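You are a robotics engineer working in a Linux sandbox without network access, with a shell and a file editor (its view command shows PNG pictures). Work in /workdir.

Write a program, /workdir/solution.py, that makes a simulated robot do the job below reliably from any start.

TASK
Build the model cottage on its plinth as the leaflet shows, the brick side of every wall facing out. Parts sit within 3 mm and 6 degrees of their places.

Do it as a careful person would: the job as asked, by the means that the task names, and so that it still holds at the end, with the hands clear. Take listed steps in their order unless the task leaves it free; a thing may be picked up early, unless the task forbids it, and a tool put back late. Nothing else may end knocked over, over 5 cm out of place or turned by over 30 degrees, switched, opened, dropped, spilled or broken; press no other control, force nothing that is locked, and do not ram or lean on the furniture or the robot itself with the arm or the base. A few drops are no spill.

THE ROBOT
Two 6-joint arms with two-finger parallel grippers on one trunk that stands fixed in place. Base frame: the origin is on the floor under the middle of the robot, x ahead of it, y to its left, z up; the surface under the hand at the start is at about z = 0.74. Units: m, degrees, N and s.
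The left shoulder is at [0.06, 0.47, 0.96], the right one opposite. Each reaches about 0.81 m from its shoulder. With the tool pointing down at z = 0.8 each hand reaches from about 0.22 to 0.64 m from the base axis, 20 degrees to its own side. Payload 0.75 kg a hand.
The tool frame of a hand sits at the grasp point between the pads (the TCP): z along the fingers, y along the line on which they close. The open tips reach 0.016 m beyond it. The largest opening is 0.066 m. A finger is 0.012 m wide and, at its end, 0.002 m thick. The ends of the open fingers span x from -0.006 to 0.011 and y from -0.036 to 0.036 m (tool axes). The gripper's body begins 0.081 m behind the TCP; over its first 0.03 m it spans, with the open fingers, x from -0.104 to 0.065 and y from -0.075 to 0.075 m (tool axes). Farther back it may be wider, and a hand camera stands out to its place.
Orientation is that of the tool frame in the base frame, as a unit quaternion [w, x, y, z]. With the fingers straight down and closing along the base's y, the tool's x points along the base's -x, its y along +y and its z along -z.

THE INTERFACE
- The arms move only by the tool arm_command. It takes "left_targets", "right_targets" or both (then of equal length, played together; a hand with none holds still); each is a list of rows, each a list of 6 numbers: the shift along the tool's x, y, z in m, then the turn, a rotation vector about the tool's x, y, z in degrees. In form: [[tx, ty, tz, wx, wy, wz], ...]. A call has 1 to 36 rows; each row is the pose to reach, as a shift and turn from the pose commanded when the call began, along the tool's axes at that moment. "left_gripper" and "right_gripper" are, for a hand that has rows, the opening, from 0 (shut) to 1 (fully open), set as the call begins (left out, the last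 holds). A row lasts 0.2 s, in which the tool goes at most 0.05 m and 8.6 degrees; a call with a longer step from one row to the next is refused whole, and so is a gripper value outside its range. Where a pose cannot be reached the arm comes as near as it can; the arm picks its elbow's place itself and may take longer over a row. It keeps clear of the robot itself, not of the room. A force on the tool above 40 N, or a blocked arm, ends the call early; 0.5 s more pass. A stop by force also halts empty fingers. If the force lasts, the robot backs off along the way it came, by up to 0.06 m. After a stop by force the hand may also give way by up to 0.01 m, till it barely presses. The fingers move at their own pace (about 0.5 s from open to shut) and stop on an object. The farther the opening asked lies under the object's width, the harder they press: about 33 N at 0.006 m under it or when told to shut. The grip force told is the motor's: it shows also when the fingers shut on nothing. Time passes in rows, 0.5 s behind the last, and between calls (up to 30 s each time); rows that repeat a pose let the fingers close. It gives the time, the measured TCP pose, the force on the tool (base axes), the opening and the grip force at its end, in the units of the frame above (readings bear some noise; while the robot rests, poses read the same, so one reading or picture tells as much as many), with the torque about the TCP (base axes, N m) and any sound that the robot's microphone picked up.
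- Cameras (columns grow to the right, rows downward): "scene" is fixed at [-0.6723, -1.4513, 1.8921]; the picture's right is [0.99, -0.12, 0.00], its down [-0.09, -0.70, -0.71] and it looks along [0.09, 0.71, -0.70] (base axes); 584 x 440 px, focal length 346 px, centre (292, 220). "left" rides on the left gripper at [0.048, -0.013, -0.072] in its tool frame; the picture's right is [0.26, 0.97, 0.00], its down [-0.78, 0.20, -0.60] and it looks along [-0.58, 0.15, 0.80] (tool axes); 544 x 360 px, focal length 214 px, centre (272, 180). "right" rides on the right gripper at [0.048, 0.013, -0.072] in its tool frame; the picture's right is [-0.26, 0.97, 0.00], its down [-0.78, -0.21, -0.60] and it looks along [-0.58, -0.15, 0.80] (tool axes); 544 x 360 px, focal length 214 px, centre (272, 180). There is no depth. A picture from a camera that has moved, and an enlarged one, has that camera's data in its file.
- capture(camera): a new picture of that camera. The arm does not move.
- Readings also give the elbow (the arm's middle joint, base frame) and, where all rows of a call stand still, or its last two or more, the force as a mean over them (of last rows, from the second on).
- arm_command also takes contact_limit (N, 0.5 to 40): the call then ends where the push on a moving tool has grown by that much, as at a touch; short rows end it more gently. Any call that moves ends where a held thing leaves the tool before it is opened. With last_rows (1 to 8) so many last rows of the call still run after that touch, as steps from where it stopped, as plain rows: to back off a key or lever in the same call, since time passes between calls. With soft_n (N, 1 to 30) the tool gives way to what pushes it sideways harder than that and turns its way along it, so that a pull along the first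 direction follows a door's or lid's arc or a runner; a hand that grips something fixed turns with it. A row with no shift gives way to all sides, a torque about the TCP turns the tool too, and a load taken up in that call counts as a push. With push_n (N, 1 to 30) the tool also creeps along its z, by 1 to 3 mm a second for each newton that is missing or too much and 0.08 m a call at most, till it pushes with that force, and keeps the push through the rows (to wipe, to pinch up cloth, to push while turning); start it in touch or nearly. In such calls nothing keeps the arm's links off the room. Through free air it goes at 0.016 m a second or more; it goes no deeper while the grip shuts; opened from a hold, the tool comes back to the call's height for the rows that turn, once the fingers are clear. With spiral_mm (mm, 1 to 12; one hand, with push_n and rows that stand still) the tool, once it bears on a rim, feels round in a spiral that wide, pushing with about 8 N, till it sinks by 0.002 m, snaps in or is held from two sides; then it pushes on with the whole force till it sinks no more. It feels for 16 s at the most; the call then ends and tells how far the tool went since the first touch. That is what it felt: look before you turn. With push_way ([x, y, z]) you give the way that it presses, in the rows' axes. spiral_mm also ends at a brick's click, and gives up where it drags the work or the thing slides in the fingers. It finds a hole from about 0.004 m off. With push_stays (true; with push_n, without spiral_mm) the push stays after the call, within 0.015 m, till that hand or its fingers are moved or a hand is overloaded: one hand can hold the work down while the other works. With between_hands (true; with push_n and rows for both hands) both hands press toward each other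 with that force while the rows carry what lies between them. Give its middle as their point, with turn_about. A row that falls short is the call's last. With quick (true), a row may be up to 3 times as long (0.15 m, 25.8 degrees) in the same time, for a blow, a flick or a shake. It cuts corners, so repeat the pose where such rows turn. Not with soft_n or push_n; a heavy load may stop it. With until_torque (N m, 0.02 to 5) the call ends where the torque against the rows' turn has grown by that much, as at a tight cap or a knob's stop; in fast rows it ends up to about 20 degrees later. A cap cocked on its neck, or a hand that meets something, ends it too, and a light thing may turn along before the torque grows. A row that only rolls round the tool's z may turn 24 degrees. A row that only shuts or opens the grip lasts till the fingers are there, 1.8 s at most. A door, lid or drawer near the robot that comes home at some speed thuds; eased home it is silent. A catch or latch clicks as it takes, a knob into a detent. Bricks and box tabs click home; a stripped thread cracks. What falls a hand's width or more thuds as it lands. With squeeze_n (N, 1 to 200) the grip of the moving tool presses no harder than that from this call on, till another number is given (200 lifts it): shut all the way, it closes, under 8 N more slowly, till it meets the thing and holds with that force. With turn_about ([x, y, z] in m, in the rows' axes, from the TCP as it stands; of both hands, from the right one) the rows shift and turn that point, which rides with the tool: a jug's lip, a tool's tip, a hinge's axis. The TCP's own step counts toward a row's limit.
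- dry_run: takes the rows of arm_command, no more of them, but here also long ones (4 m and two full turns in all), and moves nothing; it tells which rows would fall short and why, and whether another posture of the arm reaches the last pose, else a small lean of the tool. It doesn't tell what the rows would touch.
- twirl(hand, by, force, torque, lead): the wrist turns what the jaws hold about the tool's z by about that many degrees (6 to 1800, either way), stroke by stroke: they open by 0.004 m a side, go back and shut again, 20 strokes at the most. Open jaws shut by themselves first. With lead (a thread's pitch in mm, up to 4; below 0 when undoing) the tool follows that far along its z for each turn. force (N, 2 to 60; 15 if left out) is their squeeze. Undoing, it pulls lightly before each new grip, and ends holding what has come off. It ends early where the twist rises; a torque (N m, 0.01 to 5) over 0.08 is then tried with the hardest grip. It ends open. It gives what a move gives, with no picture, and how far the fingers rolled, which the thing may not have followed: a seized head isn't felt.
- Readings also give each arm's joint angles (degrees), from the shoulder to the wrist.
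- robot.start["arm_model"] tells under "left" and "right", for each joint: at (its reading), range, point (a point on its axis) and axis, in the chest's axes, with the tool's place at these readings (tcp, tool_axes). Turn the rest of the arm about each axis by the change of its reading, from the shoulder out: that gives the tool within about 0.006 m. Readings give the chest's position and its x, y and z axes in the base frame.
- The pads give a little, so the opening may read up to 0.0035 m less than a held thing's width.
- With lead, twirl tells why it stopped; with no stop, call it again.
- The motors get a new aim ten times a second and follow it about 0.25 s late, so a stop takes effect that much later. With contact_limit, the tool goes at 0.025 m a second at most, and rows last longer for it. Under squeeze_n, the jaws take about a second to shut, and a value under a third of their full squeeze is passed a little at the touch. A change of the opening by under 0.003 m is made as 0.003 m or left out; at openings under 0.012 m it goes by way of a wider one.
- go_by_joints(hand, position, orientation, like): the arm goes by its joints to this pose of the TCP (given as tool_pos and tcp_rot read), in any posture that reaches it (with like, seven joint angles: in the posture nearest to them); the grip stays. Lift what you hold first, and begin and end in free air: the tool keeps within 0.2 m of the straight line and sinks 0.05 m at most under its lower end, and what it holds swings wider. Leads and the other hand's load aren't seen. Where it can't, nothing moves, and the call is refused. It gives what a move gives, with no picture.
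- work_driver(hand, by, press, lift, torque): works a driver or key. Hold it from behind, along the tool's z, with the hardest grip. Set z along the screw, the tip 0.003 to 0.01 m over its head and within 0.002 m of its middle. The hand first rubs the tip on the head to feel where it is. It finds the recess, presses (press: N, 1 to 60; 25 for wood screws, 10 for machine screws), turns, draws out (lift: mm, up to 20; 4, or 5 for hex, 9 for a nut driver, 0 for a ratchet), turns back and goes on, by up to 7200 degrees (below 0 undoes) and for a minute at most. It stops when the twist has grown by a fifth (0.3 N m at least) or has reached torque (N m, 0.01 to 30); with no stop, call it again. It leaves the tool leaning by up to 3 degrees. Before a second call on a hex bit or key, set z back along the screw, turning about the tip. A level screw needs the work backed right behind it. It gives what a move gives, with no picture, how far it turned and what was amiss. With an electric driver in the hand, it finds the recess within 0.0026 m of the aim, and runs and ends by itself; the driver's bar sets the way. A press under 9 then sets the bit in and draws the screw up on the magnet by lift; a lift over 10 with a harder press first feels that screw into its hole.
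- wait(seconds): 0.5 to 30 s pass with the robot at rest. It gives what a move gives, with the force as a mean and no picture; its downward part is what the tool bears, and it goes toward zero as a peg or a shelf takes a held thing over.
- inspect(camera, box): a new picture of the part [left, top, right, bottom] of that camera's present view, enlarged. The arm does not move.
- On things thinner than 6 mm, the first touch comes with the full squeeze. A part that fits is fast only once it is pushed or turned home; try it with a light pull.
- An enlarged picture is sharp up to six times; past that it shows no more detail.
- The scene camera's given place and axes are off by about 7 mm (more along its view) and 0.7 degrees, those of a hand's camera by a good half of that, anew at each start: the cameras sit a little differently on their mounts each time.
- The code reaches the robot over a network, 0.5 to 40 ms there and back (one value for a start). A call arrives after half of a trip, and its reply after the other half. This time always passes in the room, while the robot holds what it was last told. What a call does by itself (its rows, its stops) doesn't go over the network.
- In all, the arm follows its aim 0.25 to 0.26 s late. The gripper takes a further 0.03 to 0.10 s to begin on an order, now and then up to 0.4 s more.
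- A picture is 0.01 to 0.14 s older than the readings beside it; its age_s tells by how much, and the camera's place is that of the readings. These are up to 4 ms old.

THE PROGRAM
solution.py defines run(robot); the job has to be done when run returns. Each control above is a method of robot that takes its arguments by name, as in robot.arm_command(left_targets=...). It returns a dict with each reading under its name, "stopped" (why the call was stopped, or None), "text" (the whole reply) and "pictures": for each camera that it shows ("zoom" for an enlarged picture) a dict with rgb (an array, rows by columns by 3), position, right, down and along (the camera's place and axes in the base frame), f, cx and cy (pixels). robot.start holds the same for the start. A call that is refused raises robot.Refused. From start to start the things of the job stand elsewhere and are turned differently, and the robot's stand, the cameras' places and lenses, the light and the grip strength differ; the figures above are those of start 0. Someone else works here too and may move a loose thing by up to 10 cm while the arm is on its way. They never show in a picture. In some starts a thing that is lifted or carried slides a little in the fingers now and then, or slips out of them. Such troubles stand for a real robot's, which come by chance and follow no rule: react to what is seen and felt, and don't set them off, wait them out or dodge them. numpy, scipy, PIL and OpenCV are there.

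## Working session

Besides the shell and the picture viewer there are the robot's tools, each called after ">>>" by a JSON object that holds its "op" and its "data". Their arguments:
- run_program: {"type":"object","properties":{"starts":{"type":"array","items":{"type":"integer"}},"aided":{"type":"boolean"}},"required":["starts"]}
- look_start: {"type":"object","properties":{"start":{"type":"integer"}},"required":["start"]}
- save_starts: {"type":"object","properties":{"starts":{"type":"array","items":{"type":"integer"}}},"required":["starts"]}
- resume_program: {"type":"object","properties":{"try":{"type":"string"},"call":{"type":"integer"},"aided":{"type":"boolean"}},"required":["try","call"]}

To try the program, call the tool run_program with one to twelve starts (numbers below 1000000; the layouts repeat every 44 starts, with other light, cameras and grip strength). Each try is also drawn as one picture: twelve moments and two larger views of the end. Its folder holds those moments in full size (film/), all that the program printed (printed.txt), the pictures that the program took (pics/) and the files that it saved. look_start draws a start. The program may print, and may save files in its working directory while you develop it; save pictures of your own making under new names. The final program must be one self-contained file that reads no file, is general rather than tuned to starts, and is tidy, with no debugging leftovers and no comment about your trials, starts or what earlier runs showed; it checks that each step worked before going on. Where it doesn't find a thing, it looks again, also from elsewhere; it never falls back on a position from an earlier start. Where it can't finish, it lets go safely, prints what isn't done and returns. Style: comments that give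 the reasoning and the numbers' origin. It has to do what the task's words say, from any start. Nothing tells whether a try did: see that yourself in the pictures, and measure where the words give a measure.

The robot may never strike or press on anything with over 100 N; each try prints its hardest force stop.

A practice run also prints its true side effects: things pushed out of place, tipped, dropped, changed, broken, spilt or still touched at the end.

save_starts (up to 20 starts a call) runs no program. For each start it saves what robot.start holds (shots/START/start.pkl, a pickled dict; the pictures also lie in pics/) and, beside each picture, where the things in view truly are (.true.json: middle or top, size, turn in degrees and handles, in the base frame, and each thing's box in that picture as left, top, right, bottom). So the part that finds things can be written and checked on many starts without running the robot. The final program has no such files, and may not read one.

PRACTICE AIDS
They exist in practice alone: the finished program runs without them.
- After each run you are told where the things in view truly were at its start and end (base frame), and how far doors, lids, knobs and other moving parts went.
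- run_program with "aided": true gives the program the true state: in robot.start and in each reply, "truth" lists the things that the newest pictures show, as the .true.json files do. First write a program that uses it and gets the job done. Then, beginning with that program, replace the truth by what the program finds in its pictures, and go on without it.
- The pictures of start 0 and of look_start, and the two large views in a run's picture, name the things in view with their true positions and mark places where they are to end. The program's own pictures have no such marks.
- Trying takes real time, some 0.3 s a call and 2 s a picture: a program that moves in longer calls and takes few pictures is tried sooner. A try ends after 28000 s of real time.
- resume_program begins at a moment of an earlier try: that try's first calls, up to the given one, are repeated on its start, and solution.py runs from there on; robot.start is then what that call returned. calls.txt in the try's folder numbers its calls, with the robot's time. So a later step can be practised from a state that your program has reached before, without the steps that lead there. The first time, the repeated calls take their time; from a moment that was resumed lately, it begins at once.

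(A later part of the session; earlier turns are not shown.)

```bash
cd /workdir; cat src/f_arm.py src/g_plinth.py src/h_room.py
```

```text
from c_robot import *  # DEV
from d_fit import *  # DEV
from e_kinematics import *  # DEV
from devlog import *  # DEV

# A joint sags in step with the lever of the weight that it bears (per metre), and stops short of its
# aim by its friction, which at the shoulder also grows with that lever. The figures come from moving
# the joints to and fro all over the reach; they leave a scatter of 0.5 mm a move.
SAG = np.array([0, 2.46, 1.19, 3.87, 2.51, 0]) * DEG
FRICTION = np.array([0.14, 0.56, 0.52, 0.18, 0.30, 0.18]) * DEG
LOAD_FRICTION = np.array([0, 1.14, 0, 0, 0, 0]) * DEG
SWING = np.array([0.08, 0, 0.12, 0.2, 0.2, 0.7]) * DEG     # each moves a held part by about 0.8 mm
FULL_OPENING = 0.066
PICTURE = np.array([544, 360])


def opening_of(width):
    return int(round(width / MM))


def camera_of(picture):
    U, _, V = np.linalg.svd(np.stack([picture["right"], picture["down"], picture["along"]], 1))
    return pose(picture["position"], U @ V)


class Arm:
    """One arm. `q` and `tool` are its true angles and pose: the readings plus the offsets found.
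    `bias` is what the last look showed to be left of the error; it holds near that place only."""

    def __init__(self, robot, side):
        self.robot, self.side = robot, side
        self.offsets, self.bias = np.zeros(6), np.eye(4)
        self.take(robot.start)
        self.guess_aim()
        picture = robot.start["pictures"][side]
        self.f = picture["f"]
        self.told_mount = self.mount = inv(forward(side, self.reading)) @ camera_of(picture)

    @property
    def q(self):
        return self.reading + self.offsets

    @property
    def tool(self):
        return self.bias @ forward(self.side, self.q)

    def take(self, reply):
        self.reading = read_joints(self.side, reply)
        self.width = reply[self.side + "_width"]
        self.force = np.array(reply[self.side + "_ft_force"])

    def play(self, q):
        """The joints' sag and friction in a posture."""
        tool, axes, points = chain(self.side, q)
        levers = cross(apply(tool, (0, 0, -0.1)) - points, axes)[:, 2]       # of the hand,
        levers[1] += 0.5 * cross(points[2] - points[1], axes[1])[2]         # and of the elbow at half its weight
        return SAG * levers, FRICTION + LOAD_FRICTION * np.abs(levers)

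    def guess_aim(self):
        """Rows count from the motors' aim, which is not told: not at the start, nor after a stop."""
        self.aim, self.free_moves = self.reading - self.play(self.reading)[0], 0

    def aims(self, path, stride):
        """Aims that take the joints through `path`, each leading by its friction the way it turns."""
        here, aims, lead = self.reading, [self.aim], np.zeros(6)
        for goal in np.asarray(path) - self.offsets:
            way = goal - here
            if (lead * way < -0.1 * DEG).any():     # the motors lag, and would cut the corner
                aims += aims[-1:] * 2
            lead = np.sign(way) * (np.abs(way) > 0.05 * DEG)
            distance, angle = apart(*(forward(self.side, here + way * np.arange(k, k + 8)[:, None] / 8)
                                      for k in (0, 1)))
            rows = 8 * max(distance.max() / stride, angle.max() / min(7.5 * DEG, 200 * DEG * stride))
            for share in np.linspace(0, 1, int(rows) + 2):      # the first only takes up the friction
                sag, friction = self.play(here + share * way)
                aim = here + share * way - sag + lead * friction
                if np.abs(aim - aims[-1]).max() > 1e-5:
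                    aims.append(aim)
            here = goal
        return aims[1:] or aims

    def send(self, aims, **options):
        """Plays aims in calls of 36 rows; returns why the arm was stopped, if it was."""
        for first in range(0, len(aims), 36):
            batch = aims[first:first + 36]
            local = inv(forward(self.side, self.aim)) @ forward(self.side, np.array(batch))
            rows = np.c_[local[:, :3, 3], rotvec(local[:, :3, :3]) / DEG]
            reply = self.robot.arm_command(**{self.side + "_targets": rows.tolist()}, **options)
            self.take(reply)
            self.aim = batch[-1]
            if reply["stopped"]:
                self.guess_aim()
                return reply["stopped"]
        return None

    def follow(self, path, stride=0.03, touching=False, **options):
        """Goes through the true joint angles of `path`, `stride` metres a row at most. In free air,
        what the turning joints leave undone tells how far the aim is misjudged; that is averaged."""
        turning = np.ptp([self.q, *path], axis=0) > 0.2 * DEG
        stopped = self.send(self.aims(path, stride), **options)
        note_move(self, path, touching, stopped)  # DEV
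        if not stopped and not touching:
            self.free_moves += 1
            self.aim = self.aim + turning * (self.q - path[-1]) * max(0.3, 1 / self.free_moves)
        return stopped

    def jiggle(self, goal, size=1.0):
        """Presses on toward a posture with the shoulder while the other joints swing through their
        friction, which otherwise keeps a chamfer from guiding the hand."""
        goal = goal - self.offsets
        sag, friction = self.play(goal)
        leads = hadamard(8)[:, [1, 0, 2, 3, 5, 6]] * (friction + size * SWING)
        return self.send(list(np.repeat(np.r_[leads, [leads.mean(0)]], 2, 0) + goal - sag))

    def grip(self, opening, squeeze=200):
        return self.send([self.aim] * 2, squeeze_n=squeeze,
                         **{self.side + "_gripper": float(np.clip(opening / FULL_OPENING, 0, 1))})

    def picture(self, points=None):
        """A new picture; with `points`, enlarged so that it just holds them (six times at most)."""
        if points is None:
            picture = self.robot.capture(camera=self.side)["pictures"][self.side]
        else:
            local = apply(inv(self.tool @ self.mount), points)
            pixels = np.clip(local[:, :2] / np.maximum(local[:, 2:], 0.02) * self.f + PICTURE / 2, 0, PICTURE)
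            size = PICTURE * np.clip((np.ptp(pixels, axis=0) / PICTURE).max() * 1.1, 1 / 6, 1)
            corner = np.clip((pixels.min(0) + pixels.max(0) - size) / 2, 0, PICTURE - size)
            box = [int(round(v)) for v in np.r_[corner, corner + size]]
            picture = self.robot.inspect(camera=self.side, box=box)["pictures"]["zoom"]
        # The arm creeps at rest; the picture tells where it is now.
        now = change_to(forward(self.side, self.reading), camera_of(picture) @ inv(self.told_mount))
        J = joint_jacobian(self.side, self.reading) / spread(0.01, 0.1)[:, None]
        self.reading = self.reading + np.linalg.solve(J.T @ J + np.eye(6) / (0.1 * DEG) ** 2,
                                                      J.T @ (now / spread(0.01, 0.1)))
        return View(picture, self.side, forward(self.side, self.q), self.mount, hand_shape(self.side, opening_of(self.width)))


def calibrate(arms, sightings, plinth):
    """Finds the joints' offsets, the cameras' mounts and the plinth's place that explain all
    sightings: (side, readings, plinth in the camera's axes, covariance). Returns the plinth's
    pose and each sighting's misfit in standard deviations."""
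    scale = np.r_[np.tile(np.r_[np.full(6, 3 * DEG), spread(0.5, 4)], 2), 0.1, 0.1, 1]
    sides = np.array([SIDES.index(s[0]) for s in sightings])
    readings, seen = (np.array([s[k] for s in sightings]) for k in (1, 2))
    # Offsets and mounts explain the hand's pose to about 0.2 degree and 0.6 mm.
    whiten = np.array([np.linalg.inv(np.linalg.cholesky(s[3] + np.diag(spread(0.2, 0.6) ** 2))) for s in sightings])

    def unpack(x):
        x = x * scale
        found = [(x[12 * i:12 * i + 6], nudged(arms[side].told_mount, x[12 * i + 6:12 * i + 12]))
                 for i, side in enumerate(SIDES)]
        return found, upright(plinth[0, 3] + x[24], plinth[1, 3] + x[25], plinth[2, 3], yaw_of(plinth) + x[26])

    def misfit(x):
        found, place = unpack(x)
        cameras = np.zeros_like(seen)
        for i, (offsets, mount) in enumerate(found):
            cameras[sides == i] = forward(SIDES[i], readings[sides == i] + offsets) @ mount
        return np.r_[(whiten @ change_to(place, cameras @ seen)[:, :, None]).ravel(), x]

    rough = least_squares(misfit, np.zeros(27), max_nfev=6)
    result = least_squares(misfit, rough.x, loss="soft_l1", f_scale=2.0, max_nfev=15)
    found, place = unpack(result.x)
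    for side, (offsets, mount) in zip(SIDES, found):
        arms[side].offsets, arms[side].mount = offsets, mount
    return place, np.sqrt((result.fun[:-27].reshape(-1, 6) ** 2).mean(1))
from f_arm import *  # DEV
from c_kit import *  # DEV

# ----------------------------------------------------------------------------
# First guesses for the flat things, from top views of the table in 4 mm cells. They are
# correlated in warmth (red against blue) and brightness, which needs no knowledge of the light.
# ----------------------------------------------------------------------------
CELL = 4


def plinth_template():
    """A warm floor and path in cold cobbles, and dark holes."""
    x, y = np.meshgrid(np.arange(-102, 103, CELL), np.arange(-84, 85, CELL))
    hole = within(x, y, HOLES)
    return np.dstack([np.where(within(x, y, [FLOOR]), 1, 0.5 * within(x, y, [PATH])) * ~hole + 0.4 * hole, -0.8 * hole])


def board_template(board):
    """Warm wood with a margin of the cold table; on one board the colder roof."""
    x, y = np.meshgrid(np.arange(-152, 153, CELL), np.arange(-172, 173, CELL))
    roof = within(x, y, [((-106, 66), (-8, 128))]) * (board == "roof board")
    return np.dstack([within(x, y, [((-125, 125), (-145, 145))]) - 1.3 * roof, 0 * x])


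def matches(views, template, middles, yaws, brightness):
    """The best pose for each middle of a search field 0.8 m wide and each yaw, best first."""
    template, n, pictures, found = template.astype(np.float32), 200, [], []
    for view in views:
        picture = np.dstack([view.log[..., 0] - view.log[..., 2], brightness * view.log.mean(2)])
        pictures.append((picture - picture[view.open].mean(0)) * view.open[..., None])
    cells = np.dstack([*np.meshgrid(*[np.arange(n) - n / 2] * 2), np.zeros((n, n))]) * CELL * MM
    for middle, yaw in itertools.product(middles, yaws):
        T, scores = upright(*middle, yaw), 0
        for view, picture in zip(views, pictures):
            pixels = view.project(view.tool @ view.mount, apply(T, cells))[0].astype(np.float32)
            top = cv2.remap(picture, pixels, None, cv2.INTER_LINEAR) + RANDOM.normal(0, 0.03, (n, n, 2)).astype(np.float32)
            scores = scores + cv2.matchTemplate(top, template, cv2.TM_CCOEFF_NORMED)
        _, score, _, at = cv2.minMaxLoc(scores)
        found.append((score, T @ upright(*(np.array(at) + (np.array(template.shape[1::-1]) - 1 - n) / 2) * CELL * MM, 0)))
    return [T for _, T in sorted(found, key=lambda f: -f[0])]


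def plinth_guesses(view):
    """An uncalibrated camera may be 6 degrees off, which makes the plinth look a tenth larger or smaller."""
    middles = [(0.47, 0, PLINTH_TOP + z) for z in (-0.03, 0, 0.03)]
    return matches([view], plinth_template(), middles, np.arange(0, 360, 6) * DEG, 0.5)[:6]


def sight_plinth(view, guess, slack):
    """Fits the plinth to one picture, first without the cobbles, whose pattern repeats."""
    fit = Fit([view], {view.frame: view.tool, "plinth": guess}, {"plinth": (None, guess, slack)},
              {"plinth": SHAPES["plinth"]}, ["plinth"], 600)
    return fit.settle((10, 7, 5, 3, 2), fine=False).settle((2.5, 1.5, 1.5))
from f_arm import *  # DEV

# ----------------------------------------------------------------------------
# Moving about without touching anything
# ----------------------------------------------------------------------------
OTHER = dict(zip(SIDES, SIDES[::-1]))
DOWN = np.diag([-1.0, 1, -1])
# The joints' ranges less a margin. The elbow stays bent by 15 degrees, as a stretched arm
# is hard to steer, and the wrist by 18, as its two roll joints would line up.
LOWEST = np.array([-110, -60, 26, -168, 18, -168]) * DEG
HIGHEST = np.array([110, 66, 150, 168, 121, 168]) * DEG
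EFFORT = np.array([1.5, 1.5, 1.2, 0.6, 0.6, 0.35])      # how much a joint's turning counts in a way's length
HOME = {side: inverse(side, pose((0.24, y, 1.10), DOWN)) for side, y in zip(SIDES, (0.56, -0.56))}


class Trouble(Exception):
    """A step did not work; the message says what was seen or felt."""


def allowed(Q):
    """Within the ranges; the bulky side of the hand must not fold back against the forearm."""
    folded = Q[..., 4] + 22 * DEG * np.maximum(0, -np.cos(Q[..., 5])) > HIGHEST[4]
    return ((Q > LOWEST) & (Q < HIGHEST)).all(-1) & ~folded


def strain(Q):
    """A cost for postures near full stretch, a straight wrist or the ends of the ranges."""
    room = np.minimum(Q - LOWEST, HIGHEST - Q) / (np.array([10, 10, 22, 60, 20, 20]) * DEG)
    return (np.clip(1 - room, 0, 1) ** 2).sum(-1)


class Room:
    """The arms, and the things as far as they are known."""

    def __init__(self, robot):
        self.robot = robot
        self.arms = {side: Arm(robot, side) for side in SIDES}
        self.shapes = {"surroundings": SURROUNDINGS}
        self.places = {"surroundings": np.eye(4)}       # things at rest
        self.bases = {}                                 # name -> the board or plinth that it rests on
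        self.built = {}                                 # name -> its place on the plinth
        self.lost = dict.fromkeys(NAMES)                # name -> where it was last, if it has been seen
        self.held = {}                                  # side -> (name, pose in the tool)
        self.widths = {}                                # side -> the opening read when it was gripped
        self.setbacks = 0                               # troubles since the last part went in

    def imagined(self):
        """A copy, to try out a guess in."""
        twin = copy.copy(self)
        twin.__dict__.update({key: dict(value) for key, value in vars(self).items() if isinstance(value, dict)})
        return twin

    def holder(self, name):
        return next((side for side in self.held if self.held[side][0] == name), None)

    def pose_of(self, name):
        side = self.holder(name)
        return self.arms[side].tool @ self.held[side][1] if side else self.places[name]

    def links(self, side, Q, width):
        """An arm's bodies at many postures: [(name, shape, poses)]."""
        tool, axes, points = chain(side, Q)
        y, z = axes[..., 2, :], axes[..., 3, :]
        return [(side, hand_shape(side, opening_of(width)), tool),
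                (side + " forearm", FOREARM_SHAPE, pose(points[..., 2, :], np.stack([cross(y, z), y, z], -1)))]

    def bodies(self, sides=SIDES, without=()):
        """All that is there now, with the given arms and their loads: [(name, shape, pose)]."""
        found = [(name, self.shapes[name], T) for name, T in self.places.items()]
        for side in sides:
            arm = self.arms[side]
            found += [(name, shape, arm.bias @ T) for name, shape, T in self.links(side, arm.q, arm.width)]
            if side in self.held:
                name, grasp = self.held[side]
                found.append((name, self.shapes[name], arm.tool @ grasp))
        return [body for body in found if body[0] not in without]

    def gaps(self, side, Q, others, width=None, load=None, cap=0.025):
        """How clear an arm, with a load (shape, pose in the tool), stays of other bodies."""
        moving = self.links(side, Q, self.arms[side].width if width is None else width)
        if load:
            moving.append((None, load[0], moving[0][2] @ load[1]))
        return clearance(solids_of(moving), solids_of(others), cap)

    def load(self, side):
        if side in self.held:
            return self.shapes[self.held[side][0]], self.held[side][1]
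        return None

    def route(self, side, goal, margin):
        """Via points from here to a posture, or None: the shortest way through a net of likely
        postures, whose links are checked only when a way uses them."""
        start, others, load = self.arms[side].q, self.bodies([OTHER[side]]), self.load(side)
        ends = np.array([start, goal])
        tools, end_gaps = forward(side, ends), np.maximum(self.gaps(side, ends, others, load=load), 0)
        nodes = [ends, [HOME[side]]]
        for d in (0.04, 0.09, 0.16):
            nodes += [inverse(side, shifted(tools, EZ * d)), inverse(side, tools @ pose(-EZ * d)),
                      ends - np.array([0, 2.2 * d, 0, 0, 0, 0]), ends + np.array([0, -4 * d, 2.5 * d, 0, 0, 0])]
        nodes = np.concatenate(nodes)
        likely = nodes[np.isfinite(nodes).all(1)]
        a, b = likely[RANDOM.integers(len(likely), size=(2, 70))]
        nodes = np.r_[likely, a + (b - a) * RANDOM.random((70, 6)) + RANDOM.normal(size=(70, 6)) * 6 * DEG]

        def clear(Q):
            # Close to the ends the way need not be clearer than they are.
            away = np.linalg.norm(forward(side, Q)[:, None, :3, 3] - tools[:, :3, 3], axis=2)
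            need = np.minimum(margin, (end_gaps - 1.5 * MM + 0.15 * away).min(1))
            return (self.gaps(side, Q, others, load=load, cap=margin) >= need) | (need < 0)

        nodes = nodes[(np.arange(len(nodes)) < 2) | allowed(nodes) & clear(nodes)]
        costs = np.linalg.norm((nodes[:, None] - nodes) * EFFORT, axis=2) + 0.2
        checked = set()
        for _ in range(200):
            total, previous = dijkstra(costs, indices=0, return_predecessors=True)
            if not np.isfinite(total[1]):
                break
            way = [1]
            while way[0]:
                way.insert(0, previous[way[0]])
            for i, k in set(zip(way, way[1:])) - checked:
                share = np.linspace(0, 1, int(costs[i, k] / 0.025))[:, None]     # about every centimetre
                if not clear(nodes[i] + share * (nodes[k] - nodes[i])).all():
                    costs[i, k] = costs[k, i] = 0
                    break
                checked.add((i, k))
            else:
                return nodes[way[1:]]
        return None

    def go(self, side, goal):
        """Brings an arm to a posture, sending the other one home if it is in the way."""
        other = OTHER[side]
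        if not (self.visit(side, goal) or self.visit(other, HOME[other]) and self.visit(side, goal)
                or self.visit(side, goal, margin=0.007)):
            raise Trouble(f"no free way for the {side} arm")

    def go_home(self):
        for side in sorted(SIDES, key=lambda side: -self.arms[side].tool[2, 3]):
            self.go(side, HOME[side])

    def visit(self, side, posture, margin=0.016):
        """Brings an arm to a posture if the way is free as things stand, and tells whether it was."""
        if np.abs(self.arms[side].q - posture).max() < 0.01:
            return True
        way = self.route(side, posture, margin)
        if way is not None:
            self.arms[side].bias = np.eye(4)
            self.follow(side, way)
        return way is not None

    def follow(self, side, path, stride=None, **options):
        stopped = self.arms[side].follow(path, stride or (0.025 if side in self.held else 0.04), **options)
        self.check_load(side)
        if stopped:
            raise Trouble(f"the {side} arm was stopped: {stopped}")

    def line(self, side, goals):
        """The postures along straight ways of the tool from pose to pose."""
        corners, way = inv(self.arms[side].bias) @ [self.arms[side].tool, *goals], []
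        for a, b in zip(corners, corners[1:]):
            distance, angle = apart(a, b)
            n = int(max(distance / 0.03, angle / (8 * DEG))) + 1
            way.extend(nudged(a, change_to(a, b) * np.arange(1, n + 1)[:, None] / n))
        path = inverse(side, np.array(way))
        if not ((path > LOWEST - 9 * DEG) & (path < HIGHEST + 4 * DEG)).all():
            raise Trouble(f"a straight move is out of the {side} arm's reach")
        return path

    def slide(self, side, *goals, stride=0.012, touching=False):
        self.follow(side, self.line(side, goals), stride, touching=touching)

    def feel(self, side, *goals, stride=0.005):
        """A slow straight move that may end on something. Friction alone changes the force reading by up to 15 N."""
        stopped = self.arms[side].follow(self.line(side, goals), stride, touching=True, contact_limit=20)
        self.check_load(side)
        return stopped

    def check_load(self, side):
        """The thinnest part, the door, reads 3.7 mm between the pads."""
        if side in self.held:
            name, width = self.held[side][0], self.arms[side].width
            change, self.widths[side] = width - self.widths[side], width
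            if width < 2 * MM:
                grasp = self.held.pop(side)[1]
                if not self.holder(name):
                    self.lost[name] = self.arms[side].tool @ grasp
                raise Trouble(f"the {name} has left the {side} hand")
            if abs(change) > 2 * MM:
                raise Trouble(f"the {name} has shifted in the {side} hand")

    def viewpoints(self, side, points, distance, others, elevation=(25, 90), count=250, margin=0.02):
        """Free postures that aim the camera at points, their cameras, and which points each one sees."""
        arm, n = self.arms[side], 30 * count
        bearing, roll = RANDOM.uniform(-np.pi, np.pi, (2, n))
        R = about(2, bearing) @ about(1, np.pi / 2 + RANDOM.uniform(*elevation, n) * DEG) @ about(2, roll)
        # The fingers leave the picture free from the tool's z axis to 25 degrees beside it.
        turn = R @ about(1, 12 * DEG)
        eyes = (points.min(0) + points.max(0)) / 2 - RANDOM.uniform(*distance, (n, 1)) * R[:, :, 2]
        Q = inverse(side, pose(eyes - turn @ arm.mount[:3, 3], turn))
        Q = Q[allowed(Q) & (np.abs(Q[:, 3]) < 100 * DEG)][:2 * count]
        Q = Q[self.gaps(side, Q, others, load=self.load(side), cap=margin) >= margin][:count]
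        return Q, forward(side, Q) @ arm.mount, self.visible(side, Q, points, real(others))

    def visible(self, side, Q, points, others):
        """For each posture, which of the points are in the picture and not hidden."""
        arm, tools = self.arms[side], forward(side, Q)
        local = (points - tools[:, None, :3, 3]) @ tools[:, :3, :3]
        seen = (local - arm.mount[:3, 3]) @ arm.mount[:3, :3]
        free = (np.abs(seen[..., :2]) * arm.f < seen[..., 2:] * (PICTURE / 2 - 6)).all(2)
        own = [(side, hand_shape(side, opening_of(arm.width)), np.eye(4))]
        own += [("load", *self.load(side))] if side in self.held else []
        free[free] = unhidden(arm.mount[:3, 3], local[free], own, 2 * MM)
        view, point = np.nonzero(free)
        free[free] = unhidden((tools @ arm.mount)[view, :3, 3], points[point], others, -0.5 * MM)
        return free


def real(bodies):
    """Without the margins that are only kept clear of."""
    return [body for body in bodies if body[0] not in ("surroundings", "outskirts", "unknown")]


def solids_of(bodies):
    return [(solid, T) for _, shape, T in bodies for solid in shape.solids]
```

```bash
cd /workdir; cat src/i_plan.py src/j_look.py
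```

```text
from h_room import *  # DEV

# ----------------------------------------------------------------------------
# Choosing grasps. An arm reaches the far parts only with its hand tilted, and some not
# in any grasp that it could also build them in with; these change hands in the air.
# ----------------------------------------------------------------------------
PAD = np.array([2, 0, 10]) * MM     # where the pads hold a thing: 6 mm short of the tips (tool axes)
BACK = pose((0, 0, -0.05))          # from a grasp to where the fingers are clear of the thing
ROOMY, TIGHT = 18 * MM, 9 * MM      # how much wider than a thing the fingers open
HOVER = 18 * MM                     # a part waits so high over its hole, and is lifted so far out of one


class Part:
    """A kind of part. width: between the pads; entry: how far it slides into its place; turns: how
    many ways round it fits; contacts: where the pads may hold it, with the cost of each place."""

    def __init__(self, kind, width, entry, turns, closings, contacts, step=15):
        self.shape, self.width, self.entry = SHAPES[kind], width * MM, entry * MM
        self.turns = pose(R=about(2, np.arange(turns) * 2 * np.pi / turns))
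        self.closings, self.contacts, self.step = closings, contacts, step

    def grasps(self):
        """Poses of the tool in the part's axes, every `step` degrees round each contact, and their costs."""
        rows = np.array(list(itertools.product(range(len(self.contacts)), self.closings, np.arange(0, 360, self.step))))
        contact = np.array(self.contacts, float)[rows[:, 0].astype(int)]
        R = about(2, rows[:, 1] * DEG) @ about(1, rows[:, 2] * DEG)
        G = pose(contact[:, :3] * MM - R @ PAD, R)
        body = solids_of([(None, self.shape, np.eye(4))])

        def gaps(opening, tools):
            return clearance(solids_of([(None, hand_shape(side, opening_of(opening)), tools) for side in SIDES]), body, 0.01)

        fits = (gaps(self.width + 4 * MM, G) > 0) & (gaps(self.width + ROOMY, G) > 4 * MM) & (gaps(0, G @ BACK) > 8 * MM)
        return G[fits], contact[fits, 3]


SQUARE, FLAT, ROUND = (0, 90, 180, 270), (0, 180), range(0, 360, 30)
WALL_CONTACTS = [(x, 0, 63, abs(x) / 100) for x in range(-48, 49, 6)] + [(x, 0, 14, 0.5) for x in (-46, 22, 46)]
PARTS = {
    "pier": Part("pier", 23.3, 15, 1, SQUARE, [(0, 0, z, cost) for z, cost in ((61, 0), (48, 0.1), (30, 0.3), (10, 0.5))], 9),
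    "doorway wall": Part("doorway wall", 6.5, 72, 1, FLAT, WALL_CONTACTS, 7.5),
    "weathered wall": Part("weathered wall", 6.5, 72, 1, FLAT, WALL_CONTACTS, 7.5),
    "gable": Part("gable", 6.5, 72, 1, FLAT, [(0, 0, 104, 0), (-18, 0, 90, 0.1), (18, 0, 90, 0.1), (-34, 0, 78, 0.3),
                                              (34, 0, 78, 0.3), (-24, 0, 14, 0.5), (24, 0, 14, 0.5)]),
    "door": Part("door", 5.3, 10, 1, FLAT, [(0, 0, 47, 0), (0, 0, 2, 1)], 7.5),
    "stack": Part("stack", 21.5, 16, 4, SQUARE, [(0, 0, z, cost) for z, cost in ((141, 0), (115, 0), (80, 0.2), (30, 0.5))]),
    "lamp post": Part("lamp post", 14.5, 15, 12, ROUND, [(0, 0, 66, 0), (0, 0, 6, 1)]),
    "pot": Part("pot", 17.5, 10, 12, ROUND, [(0, 0, 13, 0)]),
    "roof": Part("roof", 10, 46, 1, FLAT, [(x, 0, 67.5, abs(x) / 40) for x in (-8, -25, -45, -70, 70)])}


def kind_of(name):
    return name if name in SHAPES else next(kind for kind in SHAPES if kind in name)


def part_of(name):
    return PARTS[kind_of(name)]


def posture_costs(room, side, tools, others, width, load=None):
    """The cost of taking an arm through each row of tool poses; infinite where it cannot."""
    Q = inverse(side, tools)
    able = allowed(Q).all(1)
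    Q, costs = Q[able], np.full(len(tools), np.inf)
    if len(Q):
        gaps = room.gaps(side, Q.reshape(-1, 6), others, width, load, cap=0.012).reshape(len(Q), -1).min(1)
        costs[able] = np.where(gaps > 1.5 * MM, 2 * strain(Q).max(1) + 3 * (1 - gaps / 0.012) ** 3, np.inf)
    return costs


def approach_costs(room, side, tools, others, width):
    """The costs of bringing the open fingers to tool poses, or away from them, and the openings."""
    way = tools[:, None] @ pose(BACK[:3, 3] * np.array([0, 0.3, 0.65, 1])[:, None])
    costs = np.array([posture_costs(room, side, way, others, width + extra) + penalty
                      for extra, penalty in ((ROOMY, 0), (TIGHT, 0.6))])
    return costs.min(0), width + np.where(costs.argmin(0), TIGHT, ROOMY)


def rise_costs(room, side, tools, others, width, heights):
    """The costs of taking the closed hand straight up or down between two heights over tool poses."""
    way = np.stack([shifted(tools, EZ * z) for z in np.linspace(*heights, 4)], 1)
    return posture_costs(room, side, way, others, width)


def lift_height(room, name):
    """Enough to draw a part out of its place on the plinth, out of its rack, or from behind a rail."""
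    entry = part_of(name).entry
    return (entry if room.bases.get(name) == "plinth" else min(entry, 22 * MM)) + HOVER


def pick_costs(room, name):
    """For each arm and grasp. A part that another one lies on had better wait."""
    part, others, lift = part_of(name), room.bodies((), [name]), lift_height(room, name)
    tools = room.places[name] @ part.grasps[0]
    loose = [body for body in others if body[0] in NAMES and body[0] not in room.bases]
    rising = solids_of([(name, part.shape, shifted(room.places[name], np.outer([0.012, 0.025], EZ)))])
    covered = bool(loose) and clearance(rising, solids_of(loose), 0.01).min() <= 0
    return np.array([4 * covered + part.grasps[1] + approach_costs(room, side, tools, others, part.width)[0] +
                     0.5 * rise_costs(room, side, tools, others, part.width, (0, lift)) for side in SIDES])


def place_costs(room, name, target, side, grasps):
    """For each grasp: the cost of building a part in, the best way round for the part, and how far
    short of its seat it is let go. Between the gables a tilted hand may have no room to see a
    wall all the way down; well into its grooves, that slides home by itself."""
    part, others = part_of(name), room.bodies((), [name])
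    tools = ((target @ part.turns)[:, None] @ grasps).reshape(-1, 4, 4)
    shorts = np.array([0, 8, 16, 24, 32, 40, 48] if part.entry > 0.05 else [0]) * MM
    costs = []
    for short in shorts:
        # Pushing along the fingers keeps a part from turning in them; nor is it turned round without need.
        cost = 1.5 * (1 + tools[:, 2, 2]) + (short > 0) + short / 0.015 + 0.4 * (np.arange(len(tools)) >= len(grasps))
        cost += 0.5 * rise_costs(room, side, tools, others, part.width, (short, part.entry + HOVER))
        able = np.isfinite(cost)
        cost[able] += approach_costs(room, side, shifted(tools[able], EZ * short), others, part.width)[0]
        costs.append(cost)
        if cost.min() < 1.5 and len(grasps) > 1:
            break
    costs = np.reshape(costs, (-1, len(grasps)))
    short, turn = np.divmod(costs.argmin(0), len(part.turns))
    return costs.min(0), part.turns[turn], shorts[short]


@functools.lru_cache(maxsize=None)
def meeting_postures(side):
    """Easy postures that put a hand between the shoulders, well over the kit."""
    n = 30000
    Q = inverse(side, pose(RANDOM.uniform((0.28, -0.08, 1.0), (0.44, 0.08, 1.16), (n, 3)),
                           Rotation.from_quat(RANDOM.normal(size=(n, 4))).as_matrix()))
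    Q = Q[allowed(Q)]
    return Q[np.argsort(strain(Q))[:3000]]


def meeting(room, name, giver, grasp, take):
    """The giver's posture for handing a thing over, or None."""
    part, taker, others = part_of(name), OTHER[giver], room.bodies((), [name])
    Q = meeting_postures(giver)
    tools = {giver: forward(giver, Q)}
    tools[taker] = tools[giver] @ inv(grasp) @ take
    costs = np.zeros(len(Q))
    for side in SIDES:
        for T in (tools[side], tools[side] @ BACK):
            P = inverse(side, T)
            costs += np.where(allowed(P), strain(P) + 0.1 * (P[:, 3] ** 2), np.inf)
    for i in np.argsort(costs)[:min(8, np.isfinite(costs).sum())]:
        postures = {side: inverse(side, np.array([tools[side][i], tools[side][i] @ BACK])) for side in SIDES}
        forearm = {side: room.links(side, postures[side][0], part.width)[1:] for side in SIDES}
        if all(room.gaps(side, postures[side], others + forearm[OTHER[side]], part.width + ROOMY,
                         (part.shape, inv(grasp)) if side == giver else None, cap=0.03).min() >= 0.03 for side in SIDES):
            return Q[i]
    return None


HANDOVER_COST = 5


def handover_costs(giver, grasps, takes, width, besides, limit):
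    """The cost for each grasp of the giver and each of the taker, with what the pair costs
    `besides`; infinite where the open hands come within 7 mm. The pairs are tried in the order
    of their promise, as long as they may beat `limit`, a function of the costs so far."""
    mine, theirs = (hand_shape(side, opening_of(width + TIGHT + 3 * MM)) for side in (giver, OTHER[giver]))
    between = inv(grasps)[:, None] @ takes
    facing, pads = between[..., 2, 2], np.linalg.norm(between[..., :3, :3] @ PAD + between[..., :3, 3] - PAD, axis=2)
    least = np.where((facing < 0.55) & (pads > 0.02), besides + HANDOVER_COST + 0.5 * (facing + 0.4) ** 2, np.inf)
    costs, order = np.full(least.shape, np.inf), cheapest(least, 30000)
    for first in range(0, len(order), 1000):
        pairs = tuple(order[first:first + 1000].T)
        if least[pairs][0] >= limit(costs):
            break
        gaps = clearance(solids_of([(None, theirs, between[pairs])]), solids_of([(None, mine, np.eye(4))]), 0.02)
        costs[pairs] = np.where(gaps > 7 * MM, least[pairs] + 4 * (1 - gaps / 0.02) ** 2, np.inf)
    return costs


def cheapest(costs, count):
    """The indices of the least of some costs, without the infinite ones."""
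    order = np.argsort(costs, axis=None)[:min(count, np.isfinite(costs).sum())]
    return order if costs.ndim == 1 else np.transpose(np.unravel_index(order, costs.shape))


def handover_series(room, name, starts, ends, limit):
    """The cheapest series [(side, grasp)] with up to three changes of hands that costs less than
    `limit`, or None. starts: side -> (grasps, costs); ends: side -> costs of the part's grasps."""
    part, found, limit = part_of(name), None, min(limit, 50.0)
    grasps = part.grasps[0]
    between = grasps[np.isclose(np.sin(4 * np.arccos(np.clip(grasps[:, 2, 2], -1, 1))), 0)]     # every 45 degrees
    # A front: the hand that has the part, its possible grasps, their costs and the series that lead there.
    fronts = [(side, G, costs, [[(side, grasp)] for grasp in G]) for side, (G, costs) in starts.items()]
    for _ in range(3):
        for giver, G, costs, series in fronts:
            taker = OTHER[giver]
            total = handover_costs(giver, G, grasps, part.width, costs[:, None] + ends[taker],
                                   lambda c: min(limit, np.partition(c, 9, axis=None)[9]))
            for i, k in cheapest(total, 30):
                whole = series[i] + [(taker, grasps[k])]
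                if total[i, k] < limit and all(meeting(room, name, side, grasp, take) is not None
                                               for (side, grasp), (_, take) in zip(whole, whole[1:])):
                    limit, found = total[i, k], whole
        bound, onward = limit - HANDOVER_COST - min(end.min() for end in ends.values()), []
        for giver, G, costs, series in fronts:
            total = handover_costs(giver, G, between, part.width, costs[:, None], lambda c: bound)
            onward.append((OTHER[giver], between, total.min(0),
                           [series[i] + [(OTHER[giver], grasp)] for i, grasp in zip(total.argmin(0), between)]))
        fronts = onward
    return found


def plan(room, names, sites):
    """Which of some like parts goes to the first of their sites, and by what series of grasps.
    After troubles the costs are blurred, so that another way gets its turn."""
    grasps = part_of(names[0]).grasps[0]

    def blurred(costs):
        return costs + RANDOM.exponential(0.5 * room.setbacks, costs.shape)

    ends = [blurred(np.array([place_costs(room, names[0], room.places["plinth"] @ site, side, grasps)[0] for side in SIDES]))
            for site in sites]
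    for side, (name, grasp) in room.held.items():
        direct = place_costs(room, name, room.places["plinth"] @ sites[0], side, inv(grasp)[None])[0][0]
        series = handover_series(room, name, {side: (inv(grasp)[None], np.zeros(1))}, dict(zip(SIDES, ends[0])), direct)
        if series or np.isfinite(direct):
            return name, series or [(side, inv(grasp))]
        raise Trouble(f"the {name} cannot be built in as it is held")
    picks = [blurred(pick_costs(room, name)) for name in names]
    # Each site should get a part that needs no change of hands, and the first one a part that can be had now.
    guess = np.array([[min((pick + end).min(), pick.min() + end.min() + HANDOVER_COST + 2, 100 if k == 0 else 30)
                       for k, end in enumerate(ends)] for pick in picks])
    orders = sorted(itertools.permutations(range(len(names))), key=lambda order: guess[order, range(len(order))].sum())
    for i in dict.fromkeys(order[0] for order in orders):
        direct = picks[i] + ends[0]
        series = handover_series(room, names[i], {side: (grasps, costs) for side, costs in zip(SIDES, picks[i])},
                                 dict(zip(SIDES, ends[0])), direct.min())
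        series = series or [(SIDES[arm], grasps[k]) for arm, k in cheapest(direct, 1)]
        if series:
            return names[i], series
    raise Trouble(f"no arm can both take the {names[0]} and build it in")
from i_plan import *  # DEV
from g_plinth import *  # DEV
from devlog import *  # DEV

# ----------------------------------------------------------------------------
# Measuring known things with the hands' cameras
# ----------------------------------------------------------------------------
BASES = ("plinth", "wall board", "roof board")
BASE_SLACK = spread((0.05, 0.05, 0.4), (1.5, 1.5, 0.2))     # they slide a little when pressed on
REST_SLACK = spread(1, 0.7)                         # of a thing that has been measured and left alone
ROOF_SLACK = spread(1, (2.5, 0.7, 0.7))             # nothing but the loose stack holds it along its ridge
LOOSE_SLACK = spread(2, 2)                          # of a thing about to be measured
GRIP_SLACK = spread((1.5, 4, 1.5), (2.5, 0.8, 2.5))     # tool axes: the pads fix only what they close on
SEEN = 0.45     # a fit that is right has a support of 0.6 and more, a wrong one mostly under 0.4


def put(room, name, T, base=None):
    room.shapes[name], room.places[name] = SHAPES[kind_of(name)], T
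    room.lost.pop(name, None)
    room.bases.pop(name, None)
    if base:
        room.bases[name] = base


def take_away(room, name):
    for known in (room.places, room.bases, room.built):
        known.pop(name, None)


def lose(room, name):
    room.lost[name] = room.places[name]
    take_away(room, name)


def middle_of(room, name):
    return apply(room.pose_of(name), room.shapes[name].middle)


def neighbours(room, point, without=(), reach=0.1, count=3):
    """The parts at rest that are nearest to a point and the boards under them, as landmarks."""
    away = {name: np.linalg.norm(middle_of(room, name) - point) for name in room.places
            if name in NAMES and name not in without}
    near = [name for name in sorted(away, key=away.get)[:count] if away[name] < reach]
    return near + sorted({room.bases[name] for name in [*near, *without] if name in room.bases})


def measure(room, views, name, slack, landmarks=(), guess=None):
    """Fits a thing, the hands and some landmarks round it to pictures."""
    bodies = real(room.bodies(SIDES if any(view.frame in SIDES for view in views) else ()))
    poses, priors, holder = {n: T for n, _, T in bodies}, {}, room.holder(name)
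    if holder:
        priors[holder] = None, forward(holder, room.arms[holder].q), HAND_SLACK
    for view in views:
        priors[view.frame] = None, view.tool, view.slack
        poses.setdefault(view.frame, view.tool)
    for other in landmarks:
        base = room.bases.get(other)
        rest = BASE_SLACK if other in BASES else ROOF_SLACK if other == "roof" else REST_SLACK
        priors[other] = base, inv(poses[base]) @ poses[other] if base else poses[other], rest
    poses[name] = poses[name] if guess is None else guess
    if holder:     # the slack is given in the tool's axes
        turn = np.kron(np.eye(2), (inv(poses[name]) @ poses[holder])[:3, :3])
        slack = np.sqrt(turn ** 2 @ slack ** 2)
    parent = holder or room.bases.get(name)
    priors[name] = parent, inv(poses[parent]) @ poses[name] if parent else poses[name], slack
    return Fit(views, poses, priors, {n: shape for n, shape, _ in bodies}, [name, *landmarks], 250).hunt()


def adopt(room, fit, name):
    """Takes over what a fit found for a thing, the hands and the bases. What rests on a base goes
    with it; built parts count as being in their places, lest errors add up."""
    for base in set(BASES) & set(fit.priors):
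        T, before = fit.poses[base], inv(room.places[base])
        T = upright(T[0, 3], T[1, 3], room.places[base][2, 3], yaw_of(T))
        for other in [base] + [n for n in room.bases if room.bases[n] == base]:
            room.places[other] = T @ before @ room.places[other]
    for side in set(SIDES) & set(fit.priors):
        room.arms[side].bias = fit.poses[side] @ inv(forward(side, room.arms[side].q))
    if room.holder(name):
        room.held[room.holder(name)] = name, inv(fit.poses[room.holder(name)]) @ fit.poses[name]
    elif name not in BASES and name not in room.built:
        room.places[name] = fit.poses[name]


def surround(room, name, by=0.015):
    """The corners of a box round a thing."""
    shape = room.shapes[name]
    return apply(room.pose_of(name), shape.bounds.corners + by * np.sign(shape.bounds.corners - shape.middle))


def recognise(room, views, name, slack, landmarks, guesses=(None,)):
    """The fit of a thing that is about where it is expected, or at one of some guesses; or None."""
    for factor in (1, 3):
        fit = max((measure(room, views, name, slack * factor, landmarks, guess) for guess in guesses),
                  key=lambda f: np.prod(f.support(name)) / (f.support(name)[1] + 10))
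        support, count = fit.support(name)
        note_fit(room, fit, name)  # DEV
        if support > SEEN and count >= 12:
            return fit
    return None


def look(room, sides, name, slack, landmarks=()):
    """Measures a thing with the cameras as they stand; tells whether it was where it is expected."""
    fit = recognise(room, [room.arms[side].picture(surround(room, name)) for side in sides], name, slack, landmarks)
    if fit:
        adopt(room, fit, name)
    return fit is not None


def skin(room, name, near=None, count=40):
    """Some points just off a thing's faces, all over it or on its third nearest to a point, and their normals."""
    T, patches = room.pose_of(name), room.shapes[name].patches
    if near is not None:
        patches = patches[np.argsort(np.linalg.norm(apply(T, patches[:, :3]) - near, axis=1))[:len(patches) // 3]]
    patches = patches[RANDOM.permutation(len(patches))[:count]]
    return apply(T, patches[:, :3] + 2 * MM * patches[:, 3:6]), patches[:, 3:6] @ T[:3, :3].T


def watch(room, side, groups, others, taken):
    """Brings a camera to where it sees the most of each group (points, normals, weight), and
    from another side than the cameras `taken`."""
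    points, normals = (np.concatenate([group[k] for group in groups]) for k in (0, 1))
    middle = groups[0][0].mean(0)
    Q, cameras, free = room.viewpoints(side, points, (0.19, 0.33), others, (8, 60), margin=0.025)
    sight = cameras[:, None, :3, 3] - points
    shown = free * np.sqrt(np.maximum((unit(sight) * normals).sum(2), 0)) / np.linalg.norm(sight, axis=2)
    score = -0.3 * strain(Q) - 0.05 * np.linalg.norm((Q - room.arms[side].q) * EFFORT, axis=1)
    for part, (_, _, weight) in zip(np.split(shown, np.cumsum([len(g[0]) for g in groups]), 1), groups):
        score += weight * np.log(part.mean(1) + 0.02)
    for eye in taken:
        score += 0.7 * np.log(np.linalg.norm(cross(unit(cameras[:, :3, 3] - middle), unit(eye - middle)), axis=1) + 0.05)
    if not any(room.visit(side, q) for q in Q[np.argsort(-score)[:8]]):
        raise Trouble(f"no place for the {side} hand to watch from")


def observe(room, side, name, slack, anchor, point, way=(), move=True, guesses=(None,)):
    """Measures a part against the anchor that it is to meet at a point, with the camera of the hand
    that handles it and with the other hand's. That one keeps out of the `way` (bodies), and goes on to
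    further places while the views disagree or leave a doubt of over 0.6 mm. Returns the fit or None."""
    own, watcher = room.arms[side], room.arms[OTHER[side]]
    near = neighbours(room, point, [name, anchor], 0.12)
    landmarks = list(dict.fromkeys(["plinth", anchor] + [n for n in near if n in room.built]))
    groups = [(*skin(room, name), 1.0), (*skin(room, anchor, point), 0.7)]
    groups += [(*skin(room, n, count=25), 0.6 / len(landmarks)) for n in landmarks]
    scope = np.r_[surround(room, name), groups[1][0]]
    if name == "roof":
        scope = np.r_[scope, surround(room, "plinth", 0)]
    views, best = [], None
    for _ in range(3):
        if move or views:
            eyes = [(view.tool @ view.mount)[:3, 3] for view in views] or [(own.tool @ own.mount)[:3, 3]]
            views[1:] = [view.kept() for view in views[1:]]
            watch(room, watcher.side, groups, room.bodies([side]) + list(way), eyes)
        views = (views or [own.picture(scope)]) + [watcher.picture(scope)]
        fit = recognise(room, views, name, slack, landmarks, guesses)
        if fit:
            best, votes = fit, [fit.support(name, view.frame) for view in views]
            note("   doubt", round(fit.doubt(name, anchor, point) / MM, 2))  # DEV
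            if fit.doubt(name, anchor, point) < 0.6 * MM and all(s > SEEN or n < 25 for s, n in votes):
                break
    if best:
        adopt(room, best, name)
    return best
```

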